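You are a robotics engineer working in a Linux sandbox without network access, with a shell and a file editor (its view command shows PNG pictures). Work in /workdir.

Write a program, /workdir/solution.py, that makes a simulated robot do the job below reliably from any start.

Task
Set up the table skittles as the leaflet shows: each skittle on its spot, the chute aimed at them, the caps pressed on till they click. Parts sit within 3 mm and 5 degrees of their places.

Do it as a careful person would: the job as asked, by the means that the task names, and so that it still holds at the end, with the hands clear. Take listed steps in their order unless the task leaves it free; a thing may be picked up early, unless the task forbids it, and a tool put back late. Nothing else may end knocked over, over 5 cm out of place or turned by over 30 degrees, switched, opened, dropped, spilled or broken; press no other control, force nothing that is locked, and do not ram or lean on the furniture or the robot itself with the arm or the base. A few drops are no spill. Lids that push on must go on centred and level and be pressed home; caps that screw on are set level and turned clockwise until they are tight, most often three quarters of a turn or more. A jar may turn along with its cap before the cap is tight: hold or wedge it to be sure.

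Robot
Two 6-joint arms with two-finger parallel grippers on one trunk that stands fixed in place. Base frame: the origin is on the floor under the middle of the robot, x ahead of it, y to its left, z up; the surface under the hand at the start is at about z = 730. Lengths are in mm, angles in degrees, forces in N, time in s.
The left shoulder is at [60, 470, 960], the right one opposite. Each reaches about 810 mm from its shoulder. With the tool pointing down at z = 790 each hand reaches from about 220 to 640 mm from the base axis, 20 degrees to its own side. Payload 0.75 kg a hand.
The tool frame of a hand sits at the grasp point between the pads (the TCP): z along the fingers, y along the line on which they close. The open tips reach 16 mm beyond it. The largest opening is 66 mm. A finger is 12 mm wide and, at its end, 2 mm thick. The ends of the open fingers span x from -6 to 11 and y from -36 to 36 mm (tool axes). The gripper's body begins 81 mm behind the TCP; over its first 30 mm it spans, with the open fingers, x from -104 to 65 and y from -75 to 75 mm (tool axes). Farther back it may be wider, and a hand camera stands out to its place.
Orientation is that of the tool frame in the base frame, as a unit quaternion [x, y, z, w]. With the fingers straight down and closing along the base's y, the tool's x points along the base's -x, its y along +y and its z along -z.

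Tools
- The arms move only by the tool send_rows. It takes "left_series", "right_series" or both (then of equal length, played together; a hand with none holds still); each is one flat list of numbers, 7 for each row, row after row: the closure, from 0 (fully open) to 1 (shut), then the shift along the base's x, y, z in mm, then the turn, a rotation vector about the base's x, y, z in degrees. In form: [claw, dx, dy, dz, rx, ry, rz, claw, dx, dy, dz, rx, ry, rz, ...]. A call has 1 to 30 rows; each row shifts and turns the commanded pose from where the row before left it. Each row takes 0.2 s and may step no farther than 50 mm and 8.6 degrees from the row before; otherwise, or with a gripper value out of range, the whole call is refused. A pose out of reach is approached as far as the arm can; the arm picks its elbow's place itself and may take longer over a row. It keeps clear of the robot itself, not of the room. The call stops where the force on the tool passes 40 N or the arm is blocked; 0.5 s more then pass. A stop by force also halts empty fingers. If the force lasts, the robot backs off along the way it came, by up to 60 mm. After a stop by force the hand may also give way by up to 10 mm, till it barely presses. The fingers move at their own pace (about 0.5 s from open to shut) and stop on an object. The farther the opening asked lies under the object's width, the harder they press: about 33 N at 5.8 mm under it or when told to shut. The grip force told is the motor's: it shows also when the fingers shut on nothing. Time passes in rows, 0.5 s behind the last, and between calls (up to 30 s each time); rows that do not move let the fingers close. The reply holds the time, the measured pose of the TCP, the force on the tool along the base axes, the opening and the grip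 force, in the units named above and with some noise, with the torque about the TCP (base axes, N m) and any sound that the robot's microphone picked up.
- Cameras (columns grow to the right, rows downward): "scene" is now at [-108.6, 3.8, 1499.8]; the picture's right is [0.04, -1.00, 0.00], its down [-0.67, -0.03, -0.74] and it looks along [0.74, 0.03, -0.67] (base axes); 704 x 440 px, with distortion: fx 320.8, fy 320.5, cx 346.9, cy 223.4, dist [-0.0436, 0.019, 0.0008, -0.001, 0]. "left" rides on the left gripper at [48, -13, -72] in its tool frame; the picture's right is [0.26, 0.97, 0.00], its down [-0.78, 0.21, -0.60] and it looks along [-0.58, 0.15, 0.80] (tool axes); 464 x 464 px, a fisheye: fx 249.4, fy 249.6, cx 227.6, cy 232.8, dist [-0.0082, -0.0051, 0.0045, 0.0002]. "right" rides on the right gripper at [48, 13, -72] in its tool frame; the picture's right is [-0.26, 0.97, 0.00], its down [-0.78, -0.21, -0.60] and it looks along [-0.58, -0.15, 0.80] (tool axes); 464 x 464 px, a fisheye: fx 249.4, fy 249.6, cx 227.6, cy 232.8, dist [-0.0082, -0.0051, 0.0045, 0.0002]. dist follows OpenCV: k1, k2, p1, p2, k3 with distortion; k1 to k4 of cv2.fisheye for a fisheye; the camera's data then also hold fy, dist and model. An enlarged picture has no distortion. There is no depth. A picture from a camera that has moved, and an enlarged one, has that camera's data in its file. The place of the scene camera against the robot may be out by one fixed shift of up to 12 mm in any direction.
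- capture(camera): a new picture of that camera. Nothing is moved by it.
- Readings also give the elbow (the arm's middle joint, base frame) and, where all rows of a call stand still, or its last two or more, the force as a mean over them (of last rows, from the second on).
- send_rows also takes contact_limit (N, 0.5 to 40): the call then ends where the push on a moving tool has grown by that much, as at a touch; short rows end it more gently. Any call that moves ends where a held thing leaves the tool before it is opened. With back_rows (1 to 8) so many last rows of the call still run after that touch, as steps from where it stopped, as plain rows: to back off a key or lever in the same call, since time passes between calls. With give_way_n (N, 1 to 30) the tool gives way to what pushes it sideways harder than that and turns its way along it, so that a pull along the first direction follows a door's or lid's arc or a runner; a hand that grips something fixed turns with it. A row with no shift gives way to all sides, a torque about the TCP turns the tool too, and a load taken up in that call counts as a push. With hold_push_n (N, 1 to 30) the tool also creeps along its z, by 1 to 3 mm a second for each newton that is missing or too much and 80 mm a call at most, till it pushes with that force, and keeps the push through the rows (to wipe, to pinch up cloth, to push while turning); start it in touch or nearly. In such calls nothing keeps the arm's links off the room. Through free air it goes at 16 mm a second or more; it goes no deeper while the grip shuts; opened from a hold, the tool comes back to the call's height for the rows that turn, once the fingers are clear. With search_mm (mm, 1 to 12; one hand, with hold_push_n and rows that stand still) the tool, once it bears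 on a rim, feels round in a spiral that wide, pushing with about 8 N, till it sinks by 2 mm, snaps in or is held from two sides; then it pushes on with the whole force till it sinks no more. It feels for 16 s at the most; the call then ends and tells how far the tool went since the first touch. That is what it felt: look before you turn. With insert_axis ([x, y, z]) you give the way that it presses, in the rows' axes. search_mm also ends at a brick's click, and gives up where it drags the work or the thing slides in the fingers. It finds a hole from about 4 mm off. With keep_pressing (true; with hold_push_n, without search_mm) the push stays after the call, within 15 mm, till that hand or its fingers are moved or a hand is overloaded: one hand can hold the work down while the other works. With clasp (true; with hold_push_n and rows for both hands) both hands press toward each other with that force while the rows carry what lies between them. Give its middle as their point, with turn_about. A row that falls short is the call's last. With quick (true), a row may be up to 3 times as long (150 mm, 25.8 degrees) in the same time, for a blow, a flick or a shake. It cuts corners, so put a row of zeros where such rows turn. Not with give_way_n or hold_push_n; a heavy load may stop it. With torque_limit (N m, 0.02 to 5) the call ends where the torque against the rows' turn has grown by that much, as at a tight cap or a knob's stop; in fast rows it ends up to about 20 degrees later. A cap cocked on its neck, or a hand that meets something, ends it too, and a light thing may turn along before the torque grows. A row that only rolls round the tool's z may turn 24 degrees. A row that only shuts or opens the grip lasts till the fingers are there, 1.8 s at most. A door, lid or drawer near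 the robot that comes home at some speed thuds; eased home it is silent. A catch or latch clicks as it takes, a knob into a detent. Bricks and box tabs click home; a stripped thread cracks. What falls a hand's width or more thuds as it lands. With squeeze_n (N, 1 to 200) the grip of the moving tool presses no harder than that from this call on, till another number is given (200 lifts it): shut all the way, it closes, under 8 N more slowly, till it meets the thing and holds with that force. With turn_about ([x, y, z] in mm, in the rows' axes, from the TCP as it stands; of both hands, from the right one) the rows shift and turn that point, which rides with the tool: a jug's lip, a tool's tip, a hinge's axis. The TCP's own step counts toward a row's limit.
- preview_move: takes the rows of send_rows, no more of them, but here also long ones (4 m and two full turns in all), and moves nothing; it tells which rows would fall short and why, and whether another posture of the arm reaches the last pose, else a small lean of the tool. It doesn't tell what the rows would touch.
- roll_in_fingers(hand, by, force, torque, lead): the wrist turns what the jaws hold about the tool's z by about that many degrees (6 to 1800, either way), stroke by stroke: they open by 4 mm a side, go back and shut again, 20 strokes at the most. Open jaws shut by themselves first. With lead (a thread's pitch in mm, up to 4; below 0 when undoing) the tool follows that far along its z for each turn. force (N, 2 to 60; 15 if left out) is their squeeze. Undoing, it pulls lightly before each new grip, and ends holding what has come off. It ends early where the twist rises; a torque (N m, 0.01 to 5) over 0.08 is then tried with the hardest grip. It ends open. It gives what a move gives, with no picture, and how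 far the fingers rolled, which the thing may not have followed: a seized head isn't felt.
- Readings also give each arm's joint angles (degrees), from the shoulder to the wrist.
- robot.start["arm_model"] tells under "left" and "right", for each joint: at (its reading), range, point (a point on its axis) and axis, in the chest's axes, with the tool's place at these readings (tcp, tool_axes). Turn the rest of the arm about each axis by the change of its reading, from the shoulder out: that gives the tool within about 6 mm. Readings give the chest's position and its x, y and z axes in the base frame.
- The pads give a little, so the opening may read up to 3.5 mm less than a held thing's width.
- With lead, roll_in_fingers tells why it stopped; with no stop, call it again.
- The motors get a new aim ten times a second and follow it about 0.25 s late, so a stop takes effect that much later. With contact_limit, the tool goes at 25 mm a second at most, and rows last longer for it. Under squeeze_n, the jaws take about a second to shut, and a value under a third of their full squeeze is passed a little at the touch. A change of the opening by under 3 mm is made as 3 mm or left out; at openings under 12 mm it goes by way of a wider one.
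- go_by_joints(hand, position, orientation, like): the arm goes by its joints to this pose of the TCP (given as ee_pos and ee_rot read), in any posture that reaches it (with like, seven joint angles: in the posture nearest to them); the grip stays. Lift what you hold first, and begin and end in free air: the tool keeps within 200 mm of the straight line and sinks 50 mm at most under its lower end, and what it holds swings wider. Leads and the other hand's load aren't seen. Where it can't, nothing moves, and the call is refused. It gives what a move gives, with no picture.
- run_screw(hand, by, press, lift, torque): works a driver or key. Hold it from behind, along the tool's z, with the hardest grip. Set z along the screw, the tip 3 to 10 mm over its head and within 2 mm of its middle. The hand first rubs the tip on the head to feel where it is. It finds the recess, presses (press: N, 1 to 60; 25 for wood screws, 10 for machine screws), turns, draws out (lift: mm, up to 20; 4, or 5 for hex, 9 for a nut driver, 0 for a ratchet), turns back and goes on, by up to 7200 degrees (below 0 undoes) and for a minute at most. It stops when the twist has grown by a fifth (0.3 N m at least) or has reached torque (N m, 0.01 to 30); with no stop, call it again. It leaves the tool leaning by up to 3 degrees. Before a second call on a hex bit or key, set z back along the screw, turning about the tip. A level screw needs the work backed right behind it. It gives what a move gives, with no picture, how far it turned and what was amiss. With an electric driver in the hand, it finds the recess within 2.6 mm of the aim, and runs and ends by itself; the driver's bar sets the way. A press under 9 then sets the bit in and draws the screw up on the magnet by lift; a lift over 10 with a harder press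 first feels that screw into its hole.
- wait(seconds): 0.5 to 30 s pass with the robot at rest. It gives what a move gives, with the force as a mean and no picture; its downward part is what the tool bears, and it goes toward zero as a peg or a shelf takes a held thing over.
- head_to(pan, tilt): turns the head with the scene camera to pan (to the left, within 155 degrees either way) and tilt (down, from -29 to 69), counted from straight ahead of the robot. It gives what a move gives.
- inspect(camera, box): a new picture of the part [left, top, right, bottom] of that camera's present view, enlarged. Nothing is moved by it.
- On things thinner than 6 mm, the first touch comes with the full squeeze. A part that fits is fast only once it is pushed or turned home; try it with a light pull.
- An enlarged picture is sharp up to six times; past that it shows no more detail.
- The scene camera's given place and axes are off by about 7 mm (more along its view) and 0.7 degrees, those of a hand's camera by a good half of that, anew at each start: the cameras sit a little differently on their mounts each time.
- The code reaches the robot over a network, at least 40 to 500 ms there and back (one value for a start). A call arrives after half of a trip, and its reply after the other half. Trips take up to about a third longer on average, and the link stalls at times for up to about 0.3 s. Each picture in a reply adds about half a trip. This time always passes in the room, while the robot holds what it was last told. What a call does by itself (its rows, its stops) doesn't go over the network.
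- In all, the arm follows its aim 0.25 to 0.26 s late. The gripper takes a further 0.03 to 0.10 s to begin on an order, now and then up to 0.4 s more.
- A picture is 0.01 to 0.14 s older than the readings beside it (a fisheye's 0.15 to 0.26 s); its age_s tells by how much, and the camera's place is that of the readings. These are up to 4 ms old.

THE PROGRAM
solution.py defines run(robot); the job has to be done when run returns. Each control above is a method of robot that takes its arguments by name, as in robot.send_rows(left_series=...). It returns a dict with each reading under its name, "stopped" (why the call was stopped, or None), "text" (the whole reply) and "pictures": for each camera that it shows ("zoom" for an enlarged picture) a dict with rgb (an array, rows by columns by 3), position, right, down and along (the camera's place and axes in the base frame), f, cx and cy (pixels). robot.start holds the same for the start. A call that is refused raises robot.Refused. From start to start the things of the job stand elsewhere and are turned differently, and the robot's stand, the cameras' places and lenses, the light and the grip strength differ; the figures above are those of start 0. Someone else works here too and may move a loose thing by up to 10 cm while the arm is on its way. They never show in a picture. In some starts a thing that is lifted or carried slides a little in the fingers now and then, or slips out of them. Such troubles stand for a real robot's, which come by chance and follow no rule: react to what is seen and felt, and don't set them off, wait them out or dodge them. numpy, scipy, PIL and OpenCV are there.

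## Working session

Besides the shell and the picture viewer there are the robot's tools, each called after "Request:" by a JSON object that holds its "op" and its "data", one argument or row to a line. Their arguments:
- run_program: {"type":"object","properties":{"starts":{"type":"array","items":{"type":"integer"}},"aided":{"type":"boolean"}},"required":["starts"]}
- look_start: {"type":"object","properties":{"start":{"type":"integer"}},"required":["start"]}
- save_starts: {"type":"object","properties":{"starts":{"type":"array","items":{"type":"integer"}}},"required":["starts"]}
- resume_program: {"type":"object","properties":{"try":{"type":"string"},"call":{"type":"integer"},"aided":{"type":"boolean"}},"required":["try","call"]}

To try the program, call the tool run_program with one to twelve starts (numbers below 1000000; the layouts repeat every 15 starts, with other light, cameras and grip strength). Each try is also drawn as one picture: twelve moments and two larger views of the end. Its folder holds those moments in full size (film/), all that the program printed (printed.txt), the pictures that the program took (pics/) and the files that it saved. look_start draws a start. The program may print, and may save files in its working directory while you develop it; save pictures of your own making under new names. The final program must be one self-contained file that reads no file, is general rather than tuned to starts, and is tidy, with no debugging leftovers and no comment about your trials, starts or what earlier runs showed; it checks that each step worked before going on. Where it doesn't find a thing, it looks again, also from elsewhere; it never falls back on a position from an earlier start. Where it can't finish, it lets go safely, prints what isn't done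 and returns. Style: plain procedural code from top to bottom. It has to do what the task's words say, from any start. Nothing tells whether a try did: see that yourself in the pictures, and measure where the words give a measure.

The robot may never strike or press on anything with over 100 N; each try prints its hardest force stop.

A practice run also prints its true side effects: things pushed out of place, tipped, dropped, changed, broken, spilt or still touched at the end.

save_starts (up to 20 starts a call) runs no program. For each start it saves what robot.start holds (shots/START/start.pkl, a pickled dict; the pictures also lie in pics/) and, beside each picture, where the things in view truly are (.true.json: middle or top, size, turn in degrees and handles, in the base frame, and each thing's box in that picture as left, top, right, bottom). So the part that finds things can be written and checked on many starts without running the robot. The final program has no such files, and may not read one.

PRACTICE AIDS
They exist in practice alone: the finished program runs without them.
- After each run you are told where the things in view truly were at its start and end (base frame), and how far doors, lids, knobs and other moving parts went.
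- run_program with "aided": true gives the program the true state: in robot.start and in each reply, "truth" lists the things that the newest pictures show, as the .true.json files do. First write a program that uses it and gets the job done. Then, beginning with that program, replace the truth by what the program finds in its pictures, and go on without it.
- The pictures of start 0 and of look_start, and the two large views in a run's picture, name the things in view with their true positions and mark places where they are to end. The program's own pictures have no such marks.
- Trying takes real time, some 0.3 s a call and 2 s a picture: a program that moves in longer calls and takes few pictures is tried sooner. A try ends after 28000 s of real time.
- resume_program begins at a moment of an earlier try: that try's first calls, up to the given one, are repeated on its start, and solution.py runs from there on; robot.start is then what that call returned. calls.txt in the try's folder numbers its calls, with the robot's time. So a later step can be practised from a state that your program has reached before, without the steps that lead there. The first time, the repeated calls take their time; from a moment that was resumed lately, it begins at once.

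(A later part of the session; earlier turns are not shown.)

Request:
{"op": "run_program", "data": {
  "starts": [160,161,162,163,164,165,166,167,168,169,170,171]
}}

```text
start 160: the program ran to its end; ended at 1841 s after 825 calls; force stops 0; side effects: none; picture: runs/031_start160/film.png
truly, at the start (base frame, mm): skittle board middle [410.0, -90.0, 759.0], turned -102.0 degrees; side rail middle [599.0, 63.0, 745.0], turned -98.0 degrees; side rail middle [658.0, -187.0, 745.0], turned -85.0 degrees; green back board middle [735.0, -424.0, 755.0], turned 37.0 degrees; red chute middle [749.0, 352.0, 762.0], turned -84.0 degrees; pale skittle middle [515.0, 187.0, 766.0], turned -104.0 degrees; pale skittle middle [610.0, 322.0, 766.0], turned -165.0 degrees; pale skittle middle [515.0, 361.0, 766.0], turned 117.0 degrees; pale skittle middle [662.0, 163.0, 766.0], turned -41.0 degrees; red skittle middle [488.0, 233.0, 766.0], turned -36.0 degrees; pale skittle middle [656.0, 370.0, 766.0], turned -18.0 degrees; pale skittle middle [366.0, 202.0, 766.0], turned 24.0 degrees; pale skittle middle [408.0, 282.0, 766.0], turned 100.0 degrees; pale skittle middle [561.0, 403.0, 766.0], turned -91.0 degrees; cream ball middle [518.0, -446.0, 744.0], turned 77.0 degrees; cream ball middle [304.0, -459.0, 744.0], turned 150.0 degrees
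truly, at the end (base frame, mm): skittle board middle [410.0, -90.0, 759.0], turned -102.0 degrees; side rail middle [468.0, -216.0, 763.0], turned 78.0 degrees; side rail middle [305.0, -180.0, 763.0], turned 78.0 degrees; green back board middle [365.0, -291.0, 773.0], turned 168.0 degrees; red chute middle [432.0, 18.0, 780.0], turned -102.0 degrees; pale skittle middle [419.0, -181.0, 784.0], turned 95.0 degrees; pale skittle middle [406.0, -237.0, 784.0], turned 3.0 degrees; pale skittle middle [330.0, -190.0, 784.0], turned 30.0 degrees; pale skittle middle [441.0, -215.0, 784.0], turned 112.0 degrees; red skittle middle [384.0, -204.0, 784.0], turned -135.0 degrees; pale skittle middle [372.0, -259.0, 784.0], turned 45.0 degrees; pale skittle middle [398.0, -148.0, 784.0], turned 87.0 degrees; pale skittle middle [364.0, -169.0, 784.0], turned -123.0 degrees; pale skittle middle [351.0, -225.0, 784.0], turned -58.0 degrees; cream ball middle [485.0, -35.0, 764.0], turned 177.0 degrees; cream ball middle [364.0, -9.0, 764.0], turned -58.0 degrees
the pale skittle has slid in the fingers
the skittles are set up

start 161: the program ran to its end; ended at 2295 s after 852 calls; force stops 0; side effects: none; picture: runs/031_start161/film.png
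truly, at the start (base frame, mm): skittle board middle [523.0, -62.0, 759.0], turned -91.0 degrees; side rail middle [660.0, 55.0, 745.0], turned -90.0 degrees; side rail middle [660.0, -195.0, 745.0], turned -90.0 degrees; green back board middle [711.0, -374.0, 755.0], turned 178.0 degrees; red chute middle [723.0, 261.0, 762.0], turned -61.0 degrees; pale skittle middle [581.0, 227.0, 766.0], turned -105.0 degrees; pale skittle middle [500.0, 188.0, 766.0], turned -96.0 degrees; pale skittle middle [440.0, 380.0, 766.0], turned -114.0 degrees; pale skittle middle [529.0, 298.0, 766.0], turned -114.0 degrees; red skittle middle [632.0, 334.0, 766.0], turned -147.0 degrees; pale skittle middle [537.0, 372.0, 766.0], turned -71.0 degrees; pale skittle middle [363.0, 172.0, 766.0], turned 77.0 degrees; pale skittle middle [421.0, 256.0, 766.0], turned -37.0 degrees; pale skittle middle [433.0, 334.0, 766.0], turned 164.0 degrees; cream ball middle [333.0, -131.0, 744.0], turned 65.0 degrees; cream ball middle [726.0, -314.0, 744.0], turned -88.0 degrees
truly, at the end (base frame, mm): skittle board middle [523.0, -62.0, 759.0], turned -91.0 degrees; side rail middle [607.0, -173.0, 763.0], turned -91.0 degrees; side rail middle [439.0, -172.0, 763.0], turned -91.0 degrees; green back board middle [521.0, -267.0, 773.0], turned 180.0 degrees; red chute middle [524.0, 49.0, 780.0], turned -91.0 degrees; pale skittle middle [522.0, -120.0, 784.0], turned -45.0 degrees; pale skittle middle [579.0, -178.0, 784.0], turned 69.0 degrees; pale skittle middle [463.0, -177.0, 784.0], turned 65.0 degrees; pale skittle middle [493.0, -148.0, 784.0], turned 65.0 degrees; red skittle middle [522.0, -177.0, 784.0], turned -86.0 degrees; pale skittle middle [493.0, -205.0, 784.0],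 turned 109.0 degrees; pale skittle middle [551.0, -150.0, 784.0], turned -43.0 degrees; pale skittle middle [550.0, -206.0, 784.0], turned -171.0 degrees; pale skittle middle [522.0, -234.0, 784.0], turned 148.0 degrees; cream ball middle [586.0, 7.0, 764.0], turned -123.0 degrees; cream ball middle [462.0, 8.0, 764.0], turned -102.0 degrees
the skittles are set up

start 162: the program ran to its end; ended at 1862 s after 839 calls; force stops 0; side effects: none; picture: runs/031_start162/film.png
truly, at the start (base frame, mm): skittle board middle [415.0, -60.0, 759.0], turned -92.0 degrees; side rail middle [629.0, 91.0, 745.0], turned -95.0 degrees; side rail middle [567.0, -158.0, 745.0], turned -104.0 degrees; green back board middle [394.0, -490.0, 755.0], turned 2.0 degrees; red chute middle [678.0, 298.0, 762.0], turned 63.0 degrees; pale skittle middle [576.0, 142.0, 766.0], turned 106.0 degrees; pale skittle middle [343.0, 237.0, 766.0], turned -78.0 degrees; pale skittle middle [508.0, 307.0, 766.0], turned -89.0 degrees; pale skittle middle [549.0, 200.0, 766.0], turned -88.0 degrees; red skittle middle [503.0, 221.0, 766.0], turned -106.0 degrees; pale skittle middle [576.0, 276.0, 766.0], turned -107.0 degrees; pale skittle middle [443.0, 205.0, 766.0], turned -102.0 degrees; pale skittle middle [461.0, 262.0, 766.0], turned -14.0 degrees; pale skittle middle [293.0, 207.0, 766.0], turned -38.0 degrees; cream ball middle [748.0, -459.0, 744.0], turned -177.0 degrees; cream ball middle [573.0, -501.0, 744.0], turned -135.0 degrees
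truly, at the end (base frame, mm): skittle board middle [415.0, -60.0, 759.0], turned -92.0 degrees; side rail middle [495.0, -173.0, 763.0], turned 88.0 degrees; side rail middle [328.0, -167.0, 763.0], turned -92.0 degrees; green back board middle [408.0, -265.0, 773.0], turned -2.0 degrees; red chute middle [417.0, 51.0, 780.0], turned -92.0 degrees; pale skittle middle [468.0, -177.0, 784.0], turned -91.0 degrees; pale skittle middle [383.0, -146.0, 784.0], turned 10.0 degrees; pale skittle middle [383.0, -203.0, 784.0], turned 103.0 degrees; pale skittle middle [440.0, -147.0, 784.0], turned -15.0 degrees; red skittle middle [412.0, -175.0, 784.0], turned -108.0 degrees; pale skittle middle [354.0, -174.0, 784.0], turned -50.0 degrees; pale skittle middle [412.0, -118.0, 784.0], turned 151.0 degrees; pale skittle middle [410.0, -232.0, 784.0], turned 180.0 degrees; pale skittle middle [440.0, -203.0, 784.0], turned -40.0 degrees; cream ball middle [355.0, 12.0, 764.0], turned 156.0 degrees; cream ball middle [479.0, 8.0, 764.0], turned -20.0 degrees
the pale skittle does not sit in its place
the pale skittle does not sit in its place
the skittles are set up

start 163: the program ran to its end; ended at 2059 s after 943 calls; force stops 0; side effects: none; picture: runs/031_start163/film.png
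truly, at the start (base frame, mm): skittle board middle [516.0, -86.0, 759.0], turned -91.0 degrees; side rail middle [657.0, 75.0, 745.0], turned -90.0 degrees; side rail middle [665.0, -195.0, 745.0], turned -94.0 degrees; green back board middle [756.0, -376.0, 755.0], turned -157.0 degrees; red chute middle [706.0, 307.0, 762.0], turned 62.0 degrees; pale skittle middle [403.0, 215.0, 766.0], turned -7.0 degrees; pale skittle middle [482.0, 253.0, 766.0], turned -143.0 degrees; pale skittle middle [504.0, 341.0, 766.0], turned -115.0 degrees; pale skittle middle [575.0, 199.0, 766.0], turned -115.0 degrees; red skittle middle [557.0, 243.0, 766.0], turned 95.0 degrees; pale skittle middle [604.0, 245.0, 766.0], turned -100.0 degrees; pale skittle middle [369.0, 49.0, 766.0], turned -77.0 degrees; pale skittle middle [286.0, 225.0, 766.0], turned -156.0 degrees; pale skittle middle [411.0, 261.0, 766.0], turned -29.0 degrees; cream ball middle [503.0, -441.0, 744.0], turned -65.0 degrees; cream ball middle [328.0, -320.0, 744.0], turned -148.0 degrees
truly, at the end (base frame, mm): skittle board middle [516.0, -86.0, 759.0], turned -91.0 degrees; side rail middle [598.0, -197.0, 763.0], turned -91.0 degrees; side rail middle [429.0, -194.0, 763.0], turned -91.0 degrees; green back board middle [512.0, -291.0, 773.0], turned 179.0 degrees; red chute middle [518.0, 25.0, 780.0], turned -91.0 degrees; pale skittle middle [514.0, -145.0, 784.0], turned 52.0 degrees; pale skittle middle [486.0, -173.0, 784.0], turned 36.0 degrees; pale skittle middle [457.0, -201.0, 784.0], turned 64.0 degrees; pale skittle middle [542.0, -172.0, 784.0], turned -71.0 degrees; red skittle middle [514.0, -200.0, 784.0], turned -116.0 degrees; pale skittle middle [542.0, -229.0, 784.0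], turned -41.0 degrees; pale skittle middle [570.0, -201.0, 784.0], turned -5.0 degrees; pale skittle middle [484.0, -230.0, 784.0], turned 97.0 degrees; pale skittle middle [513.0, -258.0, 784.0], turned 16.0 degrees; cream ball middle [455.0, -15.0, 764.0], turned -36.0 degrees; cream ball middle [579.0, -17.0, 764.0], turned -30.0 degrees
the chute has slid in the fingers
the pale skittle does not sit in its place
the skittles are set up

start 164: the program ran to its end; ended at 2156 s after 983 calls; force stops 0; side effects: none; picture: runs/031_start164/film.png
truly, at the start (base frame, mm): skittle board middle [525.0, -70.0, 759.0], turned -90.0 degrees; side rail middle [660.0, 55.0, 745.0], turned -90.0 degrees; side rail middle [657.0, -199.0, 745.0], turned -92.0 degrees; green back board middle [740.0, -443.0, 755.0], turned 124.0 degrees; red chute middle [698.0, 300.0, 762.0], turned -2.0 degrees; pale skittle middle [522.0, 179.0, 766.0], turned -97.0 degrees; pale skittle middle [489.0, 285.0, 766.0], turned -106.0 degrees; pale skittle middle [442.0, 342.0, 766.0], turned 40.0 degrees; pale skittle middle [529.0, 233.0, 766.0], turned -90.0 degrees; red skittle middle [643.0, 219.0, 766.0], turned 84.0 degrees; pale skittle middle [577.0, 234.0, 766.0], turned 147.0 degrees; pale skittle middle [401.0, 33.0, 766.0], turned -132.0 degrees; pale skittle middle [322.0, 225.0, 766.0], turned -175.0 degrees; pale skittle middle [535.0, 295.0, 766.0], turned 2.0 degrees; cream ball middle [356.0, -225.0, 744.0], turned -113.0 degrees; cream ball middle [485.0, -362.0, 744.0], turned 9.0 degrees
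truly, at the end (base frame, mm): skittle board middle [525.0, -70.0, 759.0], turned -90.0 degrees; side rail middle [440.0, -180.0, 763.0], turned 90.0 degrees; side rail middle [609.0, -180.0, 763.0], turned -90.0 degrees; green back board middle [525.0, -274.0, 773.0], turned 180.0 degrees; red chute middle [524.0, 41.0, 780.0], turned -90.0 degrees; pale skittle middle [552.0, -157.0, 784.0], turned 8.0 degrees; pale skittle middle [525.0, -243.0, 784.0], turned 134.0 degrees; pale skittle middle [468.0, -186.0, 784.0], turned -138.0 degrees; pale skittle middle [526.0, -128.0, 784.0], turned 54.0 degrees; red skittle middle [524.0, -185.0, 784.0], turned 129.0 degrees; pale skittle middle [552.0, -213.0, 784.0], turned -42.0 degrees; pale skittle middle [583.0, -185.0, 784.0], turned -45.0 degrees; pale skittle middle [497.0, -157.0, 784.0], turned 94.0 degrees; pale skittle middle [496.0, -214.0, 784.0], turned -160.0 degrees; cream ball middle [587.0, 0.0, 764.0], turned 1.0 degrees; cream ball middle [463.0, 0.0, 764.0], turned 37.0 degrees
the rail is not where it was seen
the pale skittle does not sit in its place
the pale skittle does not sit in its place
the pale skittle does not sit in its place
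the skittles are set up

start 165: the program ran to its end; ended at 2073 s after 927 calls; force stops 0; side effects: none; picture: runs/031_start165/film.png
truly, at the start (base frame, mm): skittle board middle [525.0, -70.0, 759.0], turned -90.0 degrees; side rail middle [656.0, 55.0, 745.0], turned -92.0 degrees; side rail middle [663.0, -181.0, 745.0], turned -92.0 degrees; green back board middle [778.0, -389.0, 755.0], turned 44.0 degrees; red chute middle [733.0, 377.0, 762.0], turned 153.0 degrees; pale skittle middle [514.0, 222.0, 766.0], turned 55.0 degrees; pale skittle middle [459.0, 215.0, 766.0], turned 146.0 degrees; pale skittle middle [463.0, 317.0, 766.0], turned 124.0 degrees; pale skittle middle [585.0, 218.0, 766.0], turned -116.0 degrees; red skittle middle [638.0, 224.0, 766.0], turned -178.0 degrees; pale skittle middle [509.0, 290.0, 766.0], turned -72.0 degrees; pale skittle middle [362.0, 203.0, 766.0], turned 10.0 degrees; pale skittle middle [393.0, 139.0, 766.0], turned -105.0 degrees; pale skittle middle [287.0, 284.0, 766.0], turned -173.0 degrees; cream ball middle [518.0, -337.0, 744.0], turned -151.0 degrees; cream ball middle [366.0, -224.0, 744.0], turned -175.0 degrees
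truly, at the end (base frame, mm): skittle board middle [525.0, -70.0, 759.0], turned -90.0 degrees; side rail middle [608.0, -181.0, 763.0], turned -90.0 degrees; side rail middle [440.0, -181.0, 763.0], turned -90.0 degrees; green back board middle [524.0, -274.0, 773.0], turned 0.0 degrees; red chute middle [525.0, 41.0, 780.0], turned -90.0 degrees; pale skittle middle [552.0, -214.0, 784.0], turned -110.0 degrees; pale skittle middle [524.0, -128.0, 784.0], turned -64.0 degrees; pale skittle middle [497.0, -213.0, 784.0], turned -56.0 degrees; pale skittle middle [552.0, -157.0, 784.0], turned -100.0 degrees; red skittle middle [524.0, -185.0, 784.0], turned -133.0 degrees; pale skittle middle [525.0, -242.0, 784.0], turned -27.0 degrees; pale skittle middle [498.0, -156.0, 784.0], turned -51.0 degrees; pale skittle middle [581.0, -184.0, 784.0], turned -91.0 degrees; pale skittle middle [467.0, -185.0, 784.0], turned -8.0 degrees; cream ball middle [463.0, 0.0, 764.0], turned -136.0 degrees; cream ball middle [587.0, 0.0, 764.0], turned -107.0 degrees
the rail is not where it was seen
the pale skittle does not sit in its place
the skittles are set up

start 166: the program ran to its end; ended at 2059 s after 960 calls; force stops 0; side effects: none; picture: runs/031_start166/film.png
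truly, at the start (base frame, mm): skittle board middle [521.0, -71.0, 759.0], turned -91.0 degrees; side rail middle [656.0, 72.0, 745.0], turned -84.0 degrees; side rail middle [659.0, -217.0, 745.0], turned 83.0 degrees; green back board middle [668.0, -497.0, 755.0], turned -93.0 degrees; red chute middle [656.0, 291.0, 762.0], turned -82.0 degrees; pale skittle middle [397.0, 201.0, 766.0], turned 0.0 degrees; pale skittle middle [442.0, 197.0, 766.0], turned -118.0 degrees; pale skittle middle [504.0, 181.0, 766.0], turned -83.0 degrees; pale skittle middle [605.0, 187.0, 766.0], turned -126.0 degrees; red skittle middle [522.0, 243.0, 766.0], turned -104.0 degrees; pale skittle middle [491.0, 325.0, 766.0], turned 83.0 degrees; pale skittle middle [342.0, 95.0, 766.0], turned -107.0 degrees; pale skittle middle [548.0, 304.0, 766.0], turned -109.0 degrees; pale skittle middle [468.0, 253.0, 766.0], turned -17.0 degrees; cream ball middle [469.0, -443.0, 744.0], turned -122.0 degrees; cream ball middle [545.0, -519.0, 744.0], turned 85.0 degrees
truly, at the end (base frame, mm): skittle board middle [521.0, -71.0, 759.0], turned -91.0 degrees; side rail middle [603.0, -183.0, 763.0], turned 89.0 degrees; side rail middle [435.0, -179.0, 763.0], turned 89.0 degrees; green back board middle [517.0, -276.0, 773.0], turned -1.0 degrees; red chute middle [523.0, 40.0, 780.0], turned -91.0 degrees; pale skittle middle [491.0, -157.0, 784.0], turned 180.0 degrees; pale skittle middle [546.0, -215.0, 784.0], turned 107.0 degrees; pale skittle middle [520.0, -129.0, 784.0], turned 51.0 degrees; pale skittle middle [574.0, -186.0, 784.0], turned -82.0 degrees; red skittle middle [517.0, -185.0, 784.0], turned 76.0 degrees; pale skittle middle [461.0, -184.0, 784.0], turned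 -98.0 degrees; pale skittle middle [548.0, -157.0, 784.0], turned 117.0 degrees; pale skittle middle [489.0, -214.0, 784.0], turned 70.0 degrees; pale skittle middle [518.0, -243.0, 784.0], turned -152.0 degrees; cream ball middle [585.0, -2.0, 764.0], turned 58.0 degrees; cream ball middle [461.0, 1.0, 764.0], turned -81.0 degrees
the pale skittle does not sit in its place
the skittles are set up

start 167: the program ran to its end; ended at 1856 s after 865 calls; force stops 0; side effects: none; picture: runs/031_start167/film.png
truly, at the start (base frame, mm): skittle board middle [430.0, -71.0, 759.0], turned 78.0 degrees; side rail middle [628.0, -46.0, 745.0], turned -72.0 degrees; side rail middle [771.0, -409.0, 745.0], turned -105.0 degrees; green back board middle [650.0, -314.0, 755.0], turned 83.0 degrees; red chute middle [679.0, 330.0, 762.0], turned -58.0 degrees; pale skittle middle [488.0, 191.0, 766.0], turned 98.0 degrees; pale skittle middle [545.0, 304.0, 766.0], turned -14.0 degrees; pale skittle middle [462.0, 422.0, 766.0], turned 17.0 degrees; pale skittle middle [659.0, 174.0, 766.0], turned -60.0 degrees; red skittle middle [593.0, 231.0, 766.0], turned -10.0 degrees; pale skittle middle [539.0, 255.0, 766.0], turned -164.0 degrees; pale skittle middle [403.0, 231.0, 766.0], turned -103.0 degrees; pale skittle middle [318.0, 254.0, 766.0], turned 33.0 degrees; pale skittle middle [456.0, 244.0, 766.0], turned -131.0 degrees; cream ball middle [543.0, -542.0, 744.0], turned 120.0 degrees; cream ball middle [490.0, -519.0, 744.0], turned 113.0 degrees
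truly, at the end (base frame, mm): skittle board middle [430.0, -71.0, 759.0], turned 78.0 degrees; side rail middle [371.0, 53.0, 763.0], turned -102.0 degrees; side rail middle [534.0, 19.0, 763.0], turned -102.0 degrees; green back board middle [471.0, 130.0, 773.0], turned -11.0 degrees; red chute middle [408.0, -179.0, 780.0], turned 79.0 degrees; pale skittle middle [508.0, 31.0, 784.0], turned -154.0 degrees; pale skittle middle [430.0, 76.0, 784.0], turned 154.0 degrees; pale skittle middle [397.0, 54.0, 784.0], turned -39.0 degrees; pale skittle middle [463.0, 98.0, 784.0], turned -86.0 degrees; red skittle middle [453.0, 41.0, 784.0], turned 68.0 degrees; pale skittle middle [487.0, 63.0, 784.0], turned -101.0 degrees; pale skittle middle [475.0, 8.0, 784.0], turned 66.0 degrees; pale skittle middle [419.0, 20.0, 784.0], turned -159.0 degrees; pale skittle middle [442.0, -14.0, 784.0], turned 35.0 degrees; cream ball middle [355.0, -127.0, 764.0], turned -115.0 degrees; cream ball middle [477.0, -152.0, 764.0], turned -168.0 degrees
the right arm was stopped: stopped in row 6 (right hand): the held thing left the tool; the commanded pose is now the measured one
the pale skittle does not sit in its place
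the pale skittle does not sit in its place
the skittles are set up

start 168: the program ran to its end; ended at 2308 s after 942 calls; force stops 0; side effects: none; picture: runs/031_start168/film.png
truly, at the start (base frame, mm): skittle board middle [531.0, -76.0, 759.0], turned -90.0 degrees; side rail middle [739.0, 317.0, 745.0], turned -67.0 degrees; side rail middle [677.0, -202.0, 745.0], turned -91.0 degrees; green back board middle [713.0, -519.0, 755.0], turned -34.0 degrees; red chute middle [621.0, 342.0, 762.0], turned -96.0 degrees; pale skittle middle [622.0, 214.0, 766.0], turned -59.0 degrees; pale skittle middle [463.0, 182.0, 766.0], turned -97.0 degrees; pale skittle middle [507.0, 345.0, 766.0], turned -66.0 degrees; pale skittle middle [508.0, 244.0, 766.0], turned -116.0 degrees; red skittle middle [515.0, 291.0, 766.0], turned -102.0 degrees; pale skittle middle [537.0, 191.0, 766.0], turned -83.0 degrees; pale skittle middle [300.0, 19.0, 766.0], turned 89.0 degrees; pale skittle middle [323.0, 168.0, 766.0], turned 72.0 degrees; pale skittle middle [387.0, 192.0, 766.0], turned -62.0 degrees; cream ball middle [393.0, -215.0, 744.0], turned 101.0 degrees; cream ball middle [771.0, -396.0, 744.0], turned 130.0 degrees
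truly, at the end (base frame, mm): skittle board middle [530.0, -77.0, 759.0], turned -90.0 degrees; side rail middle [614.0, -188.0, 763.0], turned 90.0 degrees; side rail middle [447.0, -188.0, 763.0], turned -90.0 degrees; green back board middle [531.0, -283.0, 773.0], turned 0.0 degrees; red chute middle [531.0, 32.0, 780.0], turned -90.0 degrees; pale skittle middle [558.0, -221.0, 784.0], turned 62.0 degrees; pale skittle middle [532.0, -135.0, 784.0], turned 53.0 degrees; pale skittle middle [473.0, -192.0, 784.0], turned 114.0 degrees; pale skittle middle [502.0, -220.0, 784.0], turned 65.0 degrees; red skittle middle [529.0, -193.0, 784.0], turned 18.0 degrees; pale skittle middle [558.0, -164.0, 784.0], turned 35.0 degrees; pale skittle middle [585.0, -192.0, 784.0], turned -105.0 degrees; pale skittle middle [530.0, -249.0, 784.0], turned 43.0 degrees; pale skittle middle [503.0, -165.0, 784.0], turned -152.0 degrees; cream ball middle [592.0, -7.0, 764.0], turned 89.0 degrees; cream ball middle [468.0, -7.0, 764.0], turned 127.0 degrees
the rail is not where it was seen
the right arm cannot reach there
the pale skittle does not sit in its place
the skittles are set up

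start 169: the program ran to its end; ended at 2050 s after 917 calls; force stops 0; side effects: none; picture: runs/031_start169/film.png
truly, at the start (base frame, mm): skittle board middle [519.0, -70.0, 759.0], turned -90.0 degrees; side rail middle [648.0, 66.0, 745.0], turned -93.0 degrees; side rail middle [650.0, -231.0, 745.0], turned -95.0 degrees; green back board middle [485.0, -526.0, 755.0], turned -30.0 degrees; red chute middle [732.0, 378.0, 762.0], turned -132.0 degrees; pale skittle middle [501.0, 195.0, 766.0], turned -82.0 degrees; pale skittle middle [578.0, 285.0, 766.0], turned -88.0 degrees; pale skittle middle [390.0, 302.0, 766.0], turned 163.0 degrees; pale skittle middle [594.0, 202.0, 766.0], turned -85.0 degrees; red skittle middle [676.0, 256.0, 766.0], turned 44.0 degrees; pale skittle middle [591.0, 397.0, 766.0], turned 177.0 degrees; pale skittle middle [372.0, 136.0, 766.0], turned 178.0 degrees; pale skittle middle [378.0, 193.0, 766.0], turned 160.0 degrees; pale skittle middle [330.0, 261.0, 766.0], turned 126.0 degrees; cream ball middle [294.0, -181.0, 744.0], turned 113.0 degrees; cream ball middle [663.0, -438.0, 744.0], turned -84.0 degrees
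truly, at the end (base frame, mm): skittle board middle [519.0, -70.0, 759.0], turned -90.0 degrees; side rail middle [603.0, -180.0, 763.0], turned -90.0 degrees; side rail middle [435.0, -181.0, 763.0], turned 90.0 degrees; green back board middle [519.0, -275.0, 773.0], turned -179.0 degrees; red chute middle [517.0, 41.0, 780.0], turned -90.0 degrees; pale skittle middle [547.0, -156.0, 784.0], turned 69.0 degrees; pale skittle middle [518.0, -242.0, 784.0], turned 93.0 degrees; pale skittle middle [491.0, -214.0, 784.0], turned -16.0 degrees; pale skittle middle [518.0, -129.0, 784.0], turned -84.0 degrees; red skittle middle [518.0, -186.0, 784.0], turned 45.0 degrees; pale skittle middle [461.0, -185.0, 784.0], turned 117.0 degrees; pale skittle middle [575.0, -183.0, 784.0], turned -166.0 degrees; pale skittle middle [547.0, -212.0, 784.0], turned 87.0 degrees; pale skittle middle [490.0, -157.0, 784.0], turned -53.0 degrees; cream ball middle [580.0, 0.0, 764.0], turned -47.0 degrees; cream ball middle [456.0, -1.0, 764.0], turned -84.0 degrees
the skittles are set up

start 170: the program ran to its end; ended at 2140 s after 829 calls; force stops 0; side effects: none; picture: runs/031_start170/film.png
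truly, at the start (base frame, mm): skittle board middle [393.0, -99.0, 759.0], turned 90.0 degrees; side rail middle [542.0, 37.0, 745.0], turned -100.0 degrees; side rail middle [640.0, -76.0, 745.0], turned 88.0 degrees; green back board middle [702.0, -473.0, 755.0], turned -49.0 degrees; red chute middle [634.0, 299.0, 762.0], turned -86.0 degrees; pale skittle middle [638.0, 169.0, 766.0], turned -95.0 degrees; pale skittle middle [428.0, 245.0, 766.0], turned -114.0 degrees; pale skittle middle [480.0, 419.0, 766.0], turned -115.0 degrees; pale skittle middle [625.0, 98.0, 766.0], turned -123.0 degrees; red skittle middle [527.0, 259.0, 766.0], turned 17.0 degrees; pale skittle middle [495.0, 352.0, 766.0], turned 179.0 degrees; pale skittle middle [368.0, 163.0, 766.0], turned -2.0 degrees; pale skittle middle [298.0, 272.0, 766.0], turned 22.0 degrees; pale skittle middle [493.0, 212.0, 766.0], turned 89.0 degrees; cream ball middle [483.0, -401.0, 744.0], turned 163.0 degrees; cream ball middle [691.0, -340.0, 744.0], turned -4.0 degrees
truly, at the end (base frame, mm): skittle board middle [393.0, -99.0, 759.0], turned 90.0 degrees; side rail middle [308.0, 11.0, 763.0], turned -89.0 degrees; side rail middle [476.0, 12.0, 763.0], turned 91.0 degrees; green back board middle [390.0, 106.0, 773.0], turned 0.0 degrees; red chute middle [393.0, -210.0, 780.0], turned 91.0 degrees; pale skittle middle [420.0, 43.0, 784.0], turned -138.0 degrees; pale skittle middle [392.0, -42.0, 784.0], turned 52.0 degrees; pale skittle middle [390.0, 73.0, 784.0], turned 126.0 degrees; pale skittle middle [420.0, -11.0, 784.0], turned -107.0 degrees; red skittle middle [393.0, 16.0, 784.0], turned 108.0 degrees; pale skittle middle [363.0, 45.0, 784.0], turned -179.0 degrees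; pale skittle middle [448.0, 16.0, 784.0], turned 74.0 degrees; pale skittle middle [333.0, 16.0, 784.0], turned 173.0 degrees; pale skittle middle [363.0, -12.0, 784.0], turned 166.0 degrees; cream ball middle [455.0, -168.0, 764.0], turned -1.0 degrees; cream ball middle [331.0, -169.0, 764.0], turned -87.0 degrees
the cap is not where it was seen
the red skittle does not sit in its place
the red skittle does not sit in its place
the red skittle does not sit in its place
the pale skittle does not sit in its place
the skittles are set up

start 171: the program ran to its end; ended at 2186 s after 934 calls; force stops 0; side effects: none; picture: runs/031_start171/film.png
truly, at the start (base frame, mm): skittle board middle [419.0, -85.0, 759.0], turned -71.0 degrees; side rail middle [649.0, 60.0, 745.0], turned -94.0 degrees; side rail middle [650.0, -192.0, 745.0], turned -80.0 degrees; green back board middle [386.0, -461.0, 755.0], turned -122.0 degrees; red chute middle [721.0, 281.0, 762.0], turned -17.0 degrees; pale skittle middle [400.0, 189.0, 766.0], turned -118.0 degrees; pale skittle middle [508.0, 215.0, 766.0], turned -72.0 degrees; pale skittle middle [550.0, 342.0, 766.0], turned -63.0 degrees; pale skittle middle [500.0, 261.0, 766.0], turned 91.0 degrees; red skittle middle [593.0, 213.0, 766.0], turned -75.0 degrees; pale skittle middle [590.0, 288.0, 766.0], turned 179.0 degrees; pale skittle middle [442.0, 252.0, 766.0], turned -86.0 degrees; pale skittle middle [380.0, 261.0, 766.0], turned -21.0 degrees; pale skittle middle [306.0, 394.0, 766.0], turned -156.0 degrees; cream ball middle [467.0, -526.0, 744.0], turned 152.0 degrees; cream ball middle [746.0, -408.0, 744.0], turned -167.0 degrees
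truly, at the end (base frame, mm): skittle board middle [418.0, -85.0, 759.0], turned -72.0 degrees; side rail middle [533.0, -163.0, 763.0], turned -71.0 degrees; side rail middle [373.0, -216.0, 763.0], turned -72.0 degrees; green back board middle [483.0, -279.0, 773.0], turned -162.0 degrees; red chute middle [383.0, 20.0, 780.0], turned -71.0 degrees; pale skittle middle [507.0, -177.0, 784.0], turned 170.0 degrees; pale skittle middle [472.0, -158.0, 784.0], turned 171.0 degrees; pale skittle middle [437.0, -230.0, 784.0], turned 135.0 degrees; pale skittle middle [473.0, -248.0, 784.0], turned 154.0 degrees; red skittle middle [454.0, -194.0, 784.0], turned -12.0 degrees; pale skittle middle [420.0, -176.0, 784.0], turned -58.0 degrees; pale skittle middle [491.0, -210.0, 784.0], turned -22.0 degrees; pale skittle middle [437.0, -141.0, 784.0], turned 71.0 degrees; pale skittle middle [400.0, -212.0, 784.0], turned 43.0 degrees; cream ball middle [337.0, -38.0, 764.0], turned -175.0 degrees; cream ball middle [455.0, 1.0, 764.0], turned 162.0 degrees
the pale skittle does not sit in its place
the skittles are set up
```

```bash
cd /workdir && cat > dev/truth031.txt <<'EOF'
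160|410 -90 -102|468 -216 305 -180 365 -291 432 18|419 -181 406 -237 330 -190 441 -215 384 -204 372 -259 398 -148 364 -169 351 -225|485 -35 364 -9
161|523 -62 -91|607 -173 439 -172 521 -267 524 49|522 -120 579 -178 463 -177 493 -148 522 -177 493 -205 551 -150 550 -206 522 -234|586 7 462 8
162|415 -60 -92|495 -173 328 -167 408 -265 417 51|468 -177 383 -146 383 -203 440 -147 412 -175 354 -174 412 -118 410 -232 440 -203|355 12 479 8
163|516 -86 -91|598 -197 429 -194 512 -291 518 25|514 -145 486 -173 457 -201 542 -172 514 -200 542 -229 570 -201 484 -230 513 -258|455 -15 579 -17
164|525 -70 -90|440 -180 609 -180 525 -274 524 41|552 -157 525 -243 468 -186 526 -128 524 -185 552 -213 583 -185 497 -157 496 -214|587 0 463 0
165|525 -70 -90|608 -181 440 -181 524 -274 525 41|552 -214 524 -128 497 -213 552 -157 524 -185 525 -242 498 -156 581 -184 467 -185|463 0 587 0
166|521 -71 -91|603 -183 435 -179 517 -276 523 40|491 -157 546 -215 520 -129 574 -186 517 -185 461 -184 548 -157 489 -214 518 -243|585 -2 461 1
167|430 -71 78|371 53 534 19 471 130 408 -179|508 31 430 76 397 54 463 98 453 41 487 63 475 8 419 20 442 -14|355 -127 477 -152
168|530 -77 -90|614 -188 447 -188 531 -283 531 32|558 -221 532 -135 473 -192 502 -220 529 -193 558 -164 585 -192 530 -249 503 -165|592 -7 468 -7
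169|519 -70 -90|603 -180 435 -181 519 -275 517 41|547 -156 518 -242 491 -214 518 -129 518 -186 461 -185 575 -183 547 -212 490 -157|580 0 456 -1
170|393 -99 90|308 11 476 12 390 106 393 -210|420 43 392 -42 390 73 420 -11 393 16 363 45 448 16 333 16 363 -12|455 -168 331 -169
171|418 -85 -72|533 -163 373 -216 483 -279 383 20|507 -177 472 -158 437 -230 473 -248 454 -194 420 -176 491 -210 437 -141 400 -212|337 -38 455 1
EOF
cat dev/check.py; python dev/check.py < dev/truth031.txt; for d in runs/031_*; do echo -n "$(grep -c 'heard: snap' $d/log.txt) "; done
```

```text
# stdin lines: start | board x y yaw | 2 rails, back board, chute (x y) | 9 skittles | 2 balls
import sys, numpy as np
from scipy.optimize import least_squares
SP=np.array([[115+(i+j)*28.28,(i-j)*28.28] for i in (0,1,-1) for j in (0,1,-1)])
FIX=np.array([[110,84],[110,-84],[205,0],[-110,0]]); RG=np.array([[-70,62],[-70,-62]])
for line in sys.stdin:
    if not line.strip(): continue
    s,b,f,k,r=[np.array(x.split(),float) for x in line.split('|')]
    f,k,r=[x.reshape(-1,2) for x in (f,k,r)]
    def loc(p,P): c,s_=np.cos(p[2]),np.sin(p[2]); return (P-p[:2])@np.array([[c,-s_],[s_,c]])
    def err(p,P,Q): d=loc(p,P)[:,None]-Q; return d[np.arange(len(P)),np.linalg.norm(d,axis=2).argmin(1)]
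    p=least_squares(lambda p:np.r_[(p[:2]-b[:2])*2,err(p,f,FIX).ravel(),err(p,r,RG).ravel(),(p[2]-np.radians(b[2]))*60],[*b[:2],np.radians(b[2])],loss='soft_l1').x
    n=lambda e:np.linalg.norm(e,axis=1).round(1)
    print(int(s[0]),'fixed',n(err(p,f,FIX)),'skittles',n(err(p,k,SP)),'mean',err(p,k,SP).mean(0).round(1),'balls',n(err(p,r,RG)))
160 fixed [0.5 0.9 1.1 1.3] skittles [0.2 1.1 0.5 0.7 1.8 1.6 1.1 0.5 1. ] mean [ 0.6 -0. ] balls [0.1 0.4]
161 fixed [0.7 0.9 0.6 1.1] skittles [1.  0.4 2.8 1.4 0.3 0.8 0.9 0.5 0.4] mean [ 0.1 -0.6] balls [0.4 0.4]
162 fixed [0.5 0.7 0.3 1.6] skittles [0.5 0.8 1.3 0.6 0.9 1.1 1.  0.9 1.8] mean [0.1 0.2] balls [0.  0.1]
163 fixed [0.4 0.8 0.2 0.8] skittles [1.1 1.  1.3 1.2 0.9 0.8 0.9 1.7 0.7] mean [ 0.2 -0.1] balls [0.4 0.1]
164 fixed [0.9 0.2 0.8 1.2] skittles [1.2 1.6 1.2 1.2 0.9 1.2 1.6 0.6 1.1] mean [ 0.5 -0.1] balls [0.3 0.2]
165 fixed [0.8 1.4 1.  1. ] skittles [0.8 0.7 1.1 0.7 0.3 1.  1.9 1.2 0.8] mean [-0.1  0.1] balls [0.2 0.2]
166 fixed [0.5 0.1 0.2 1. ] skittles [0.1 0.6 0.3 1.6 1.9 1.4 1.2 1.  0.8] mean [-0.2 -0.6] balls [0.4 0.7]
167 fixed [1.2 0.9 0.5 0.2] skittles [1.1 1.6 1.4 1.9 0.6 0.7 0.2 0.9 0.2] mean [0.2 0.6] balls [0.3 0.4]
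168 fixed [0.8 0.7 0.7 1.1] skittles [0.8 1.9 1.  0.8 1.6 0.7 2.  0.5 1.2] mean [-0.1 -0.4] balls [0.3 0.5]
169 fixed [0.3 0.4 0.5 1.5] skittles [0.7 1.4 0.5 0.9 1.4 1.6 1.9 1.4 0.6] mean [-0.2 -0.7] balls [0.2 0.6]
170 fixed [0.5 0.3 1.1 1.2] skittles [1.6 1.6 1.4 1.  1.2 0.9 0.6 2.2 0.8] mean [-0.1  0.4] balls [0.4 0.4]
171 fixed [0.5 0.2 0.4 0.6] skittles [1.4 0.4 0.5 0.8 0.4 1.4 2.1 0.8 0.8] mean [0.  0.1] balls [0.2 0.3]
4 4 4 4 4 4 4 4 4 4 4 4 
```

```bash
cd /workdir && cat build.sh && wc -l src/* && ./build.sh && wc -l solution.py && python -m pyflakes solution.py 2>/dev/null | head
```

```text
#!/bin/sh
cd /workdir && cat src/p[1-9]_*.py > solution.py && if [ -n "$1" ]; then cat dev/hooks.py >> solution.py; fi; if [ -n "$2" ]; then cat $2 >> solution.py; fi; python -m py_compile solution.py && wc -l solution.py
   95 src/p1_math.py
  300 src/p2_shapes.py
  201 src/p3_vision.py
  176 src/p4_arm.py
  233 src/p5_find.py
  252 src/p6_plan.py
  182 src/p7_survey.py
  334 src/p8_skills.py
  104 src/p9_main.py
 1877 total
1877 solution.py
1877 solution.py
```

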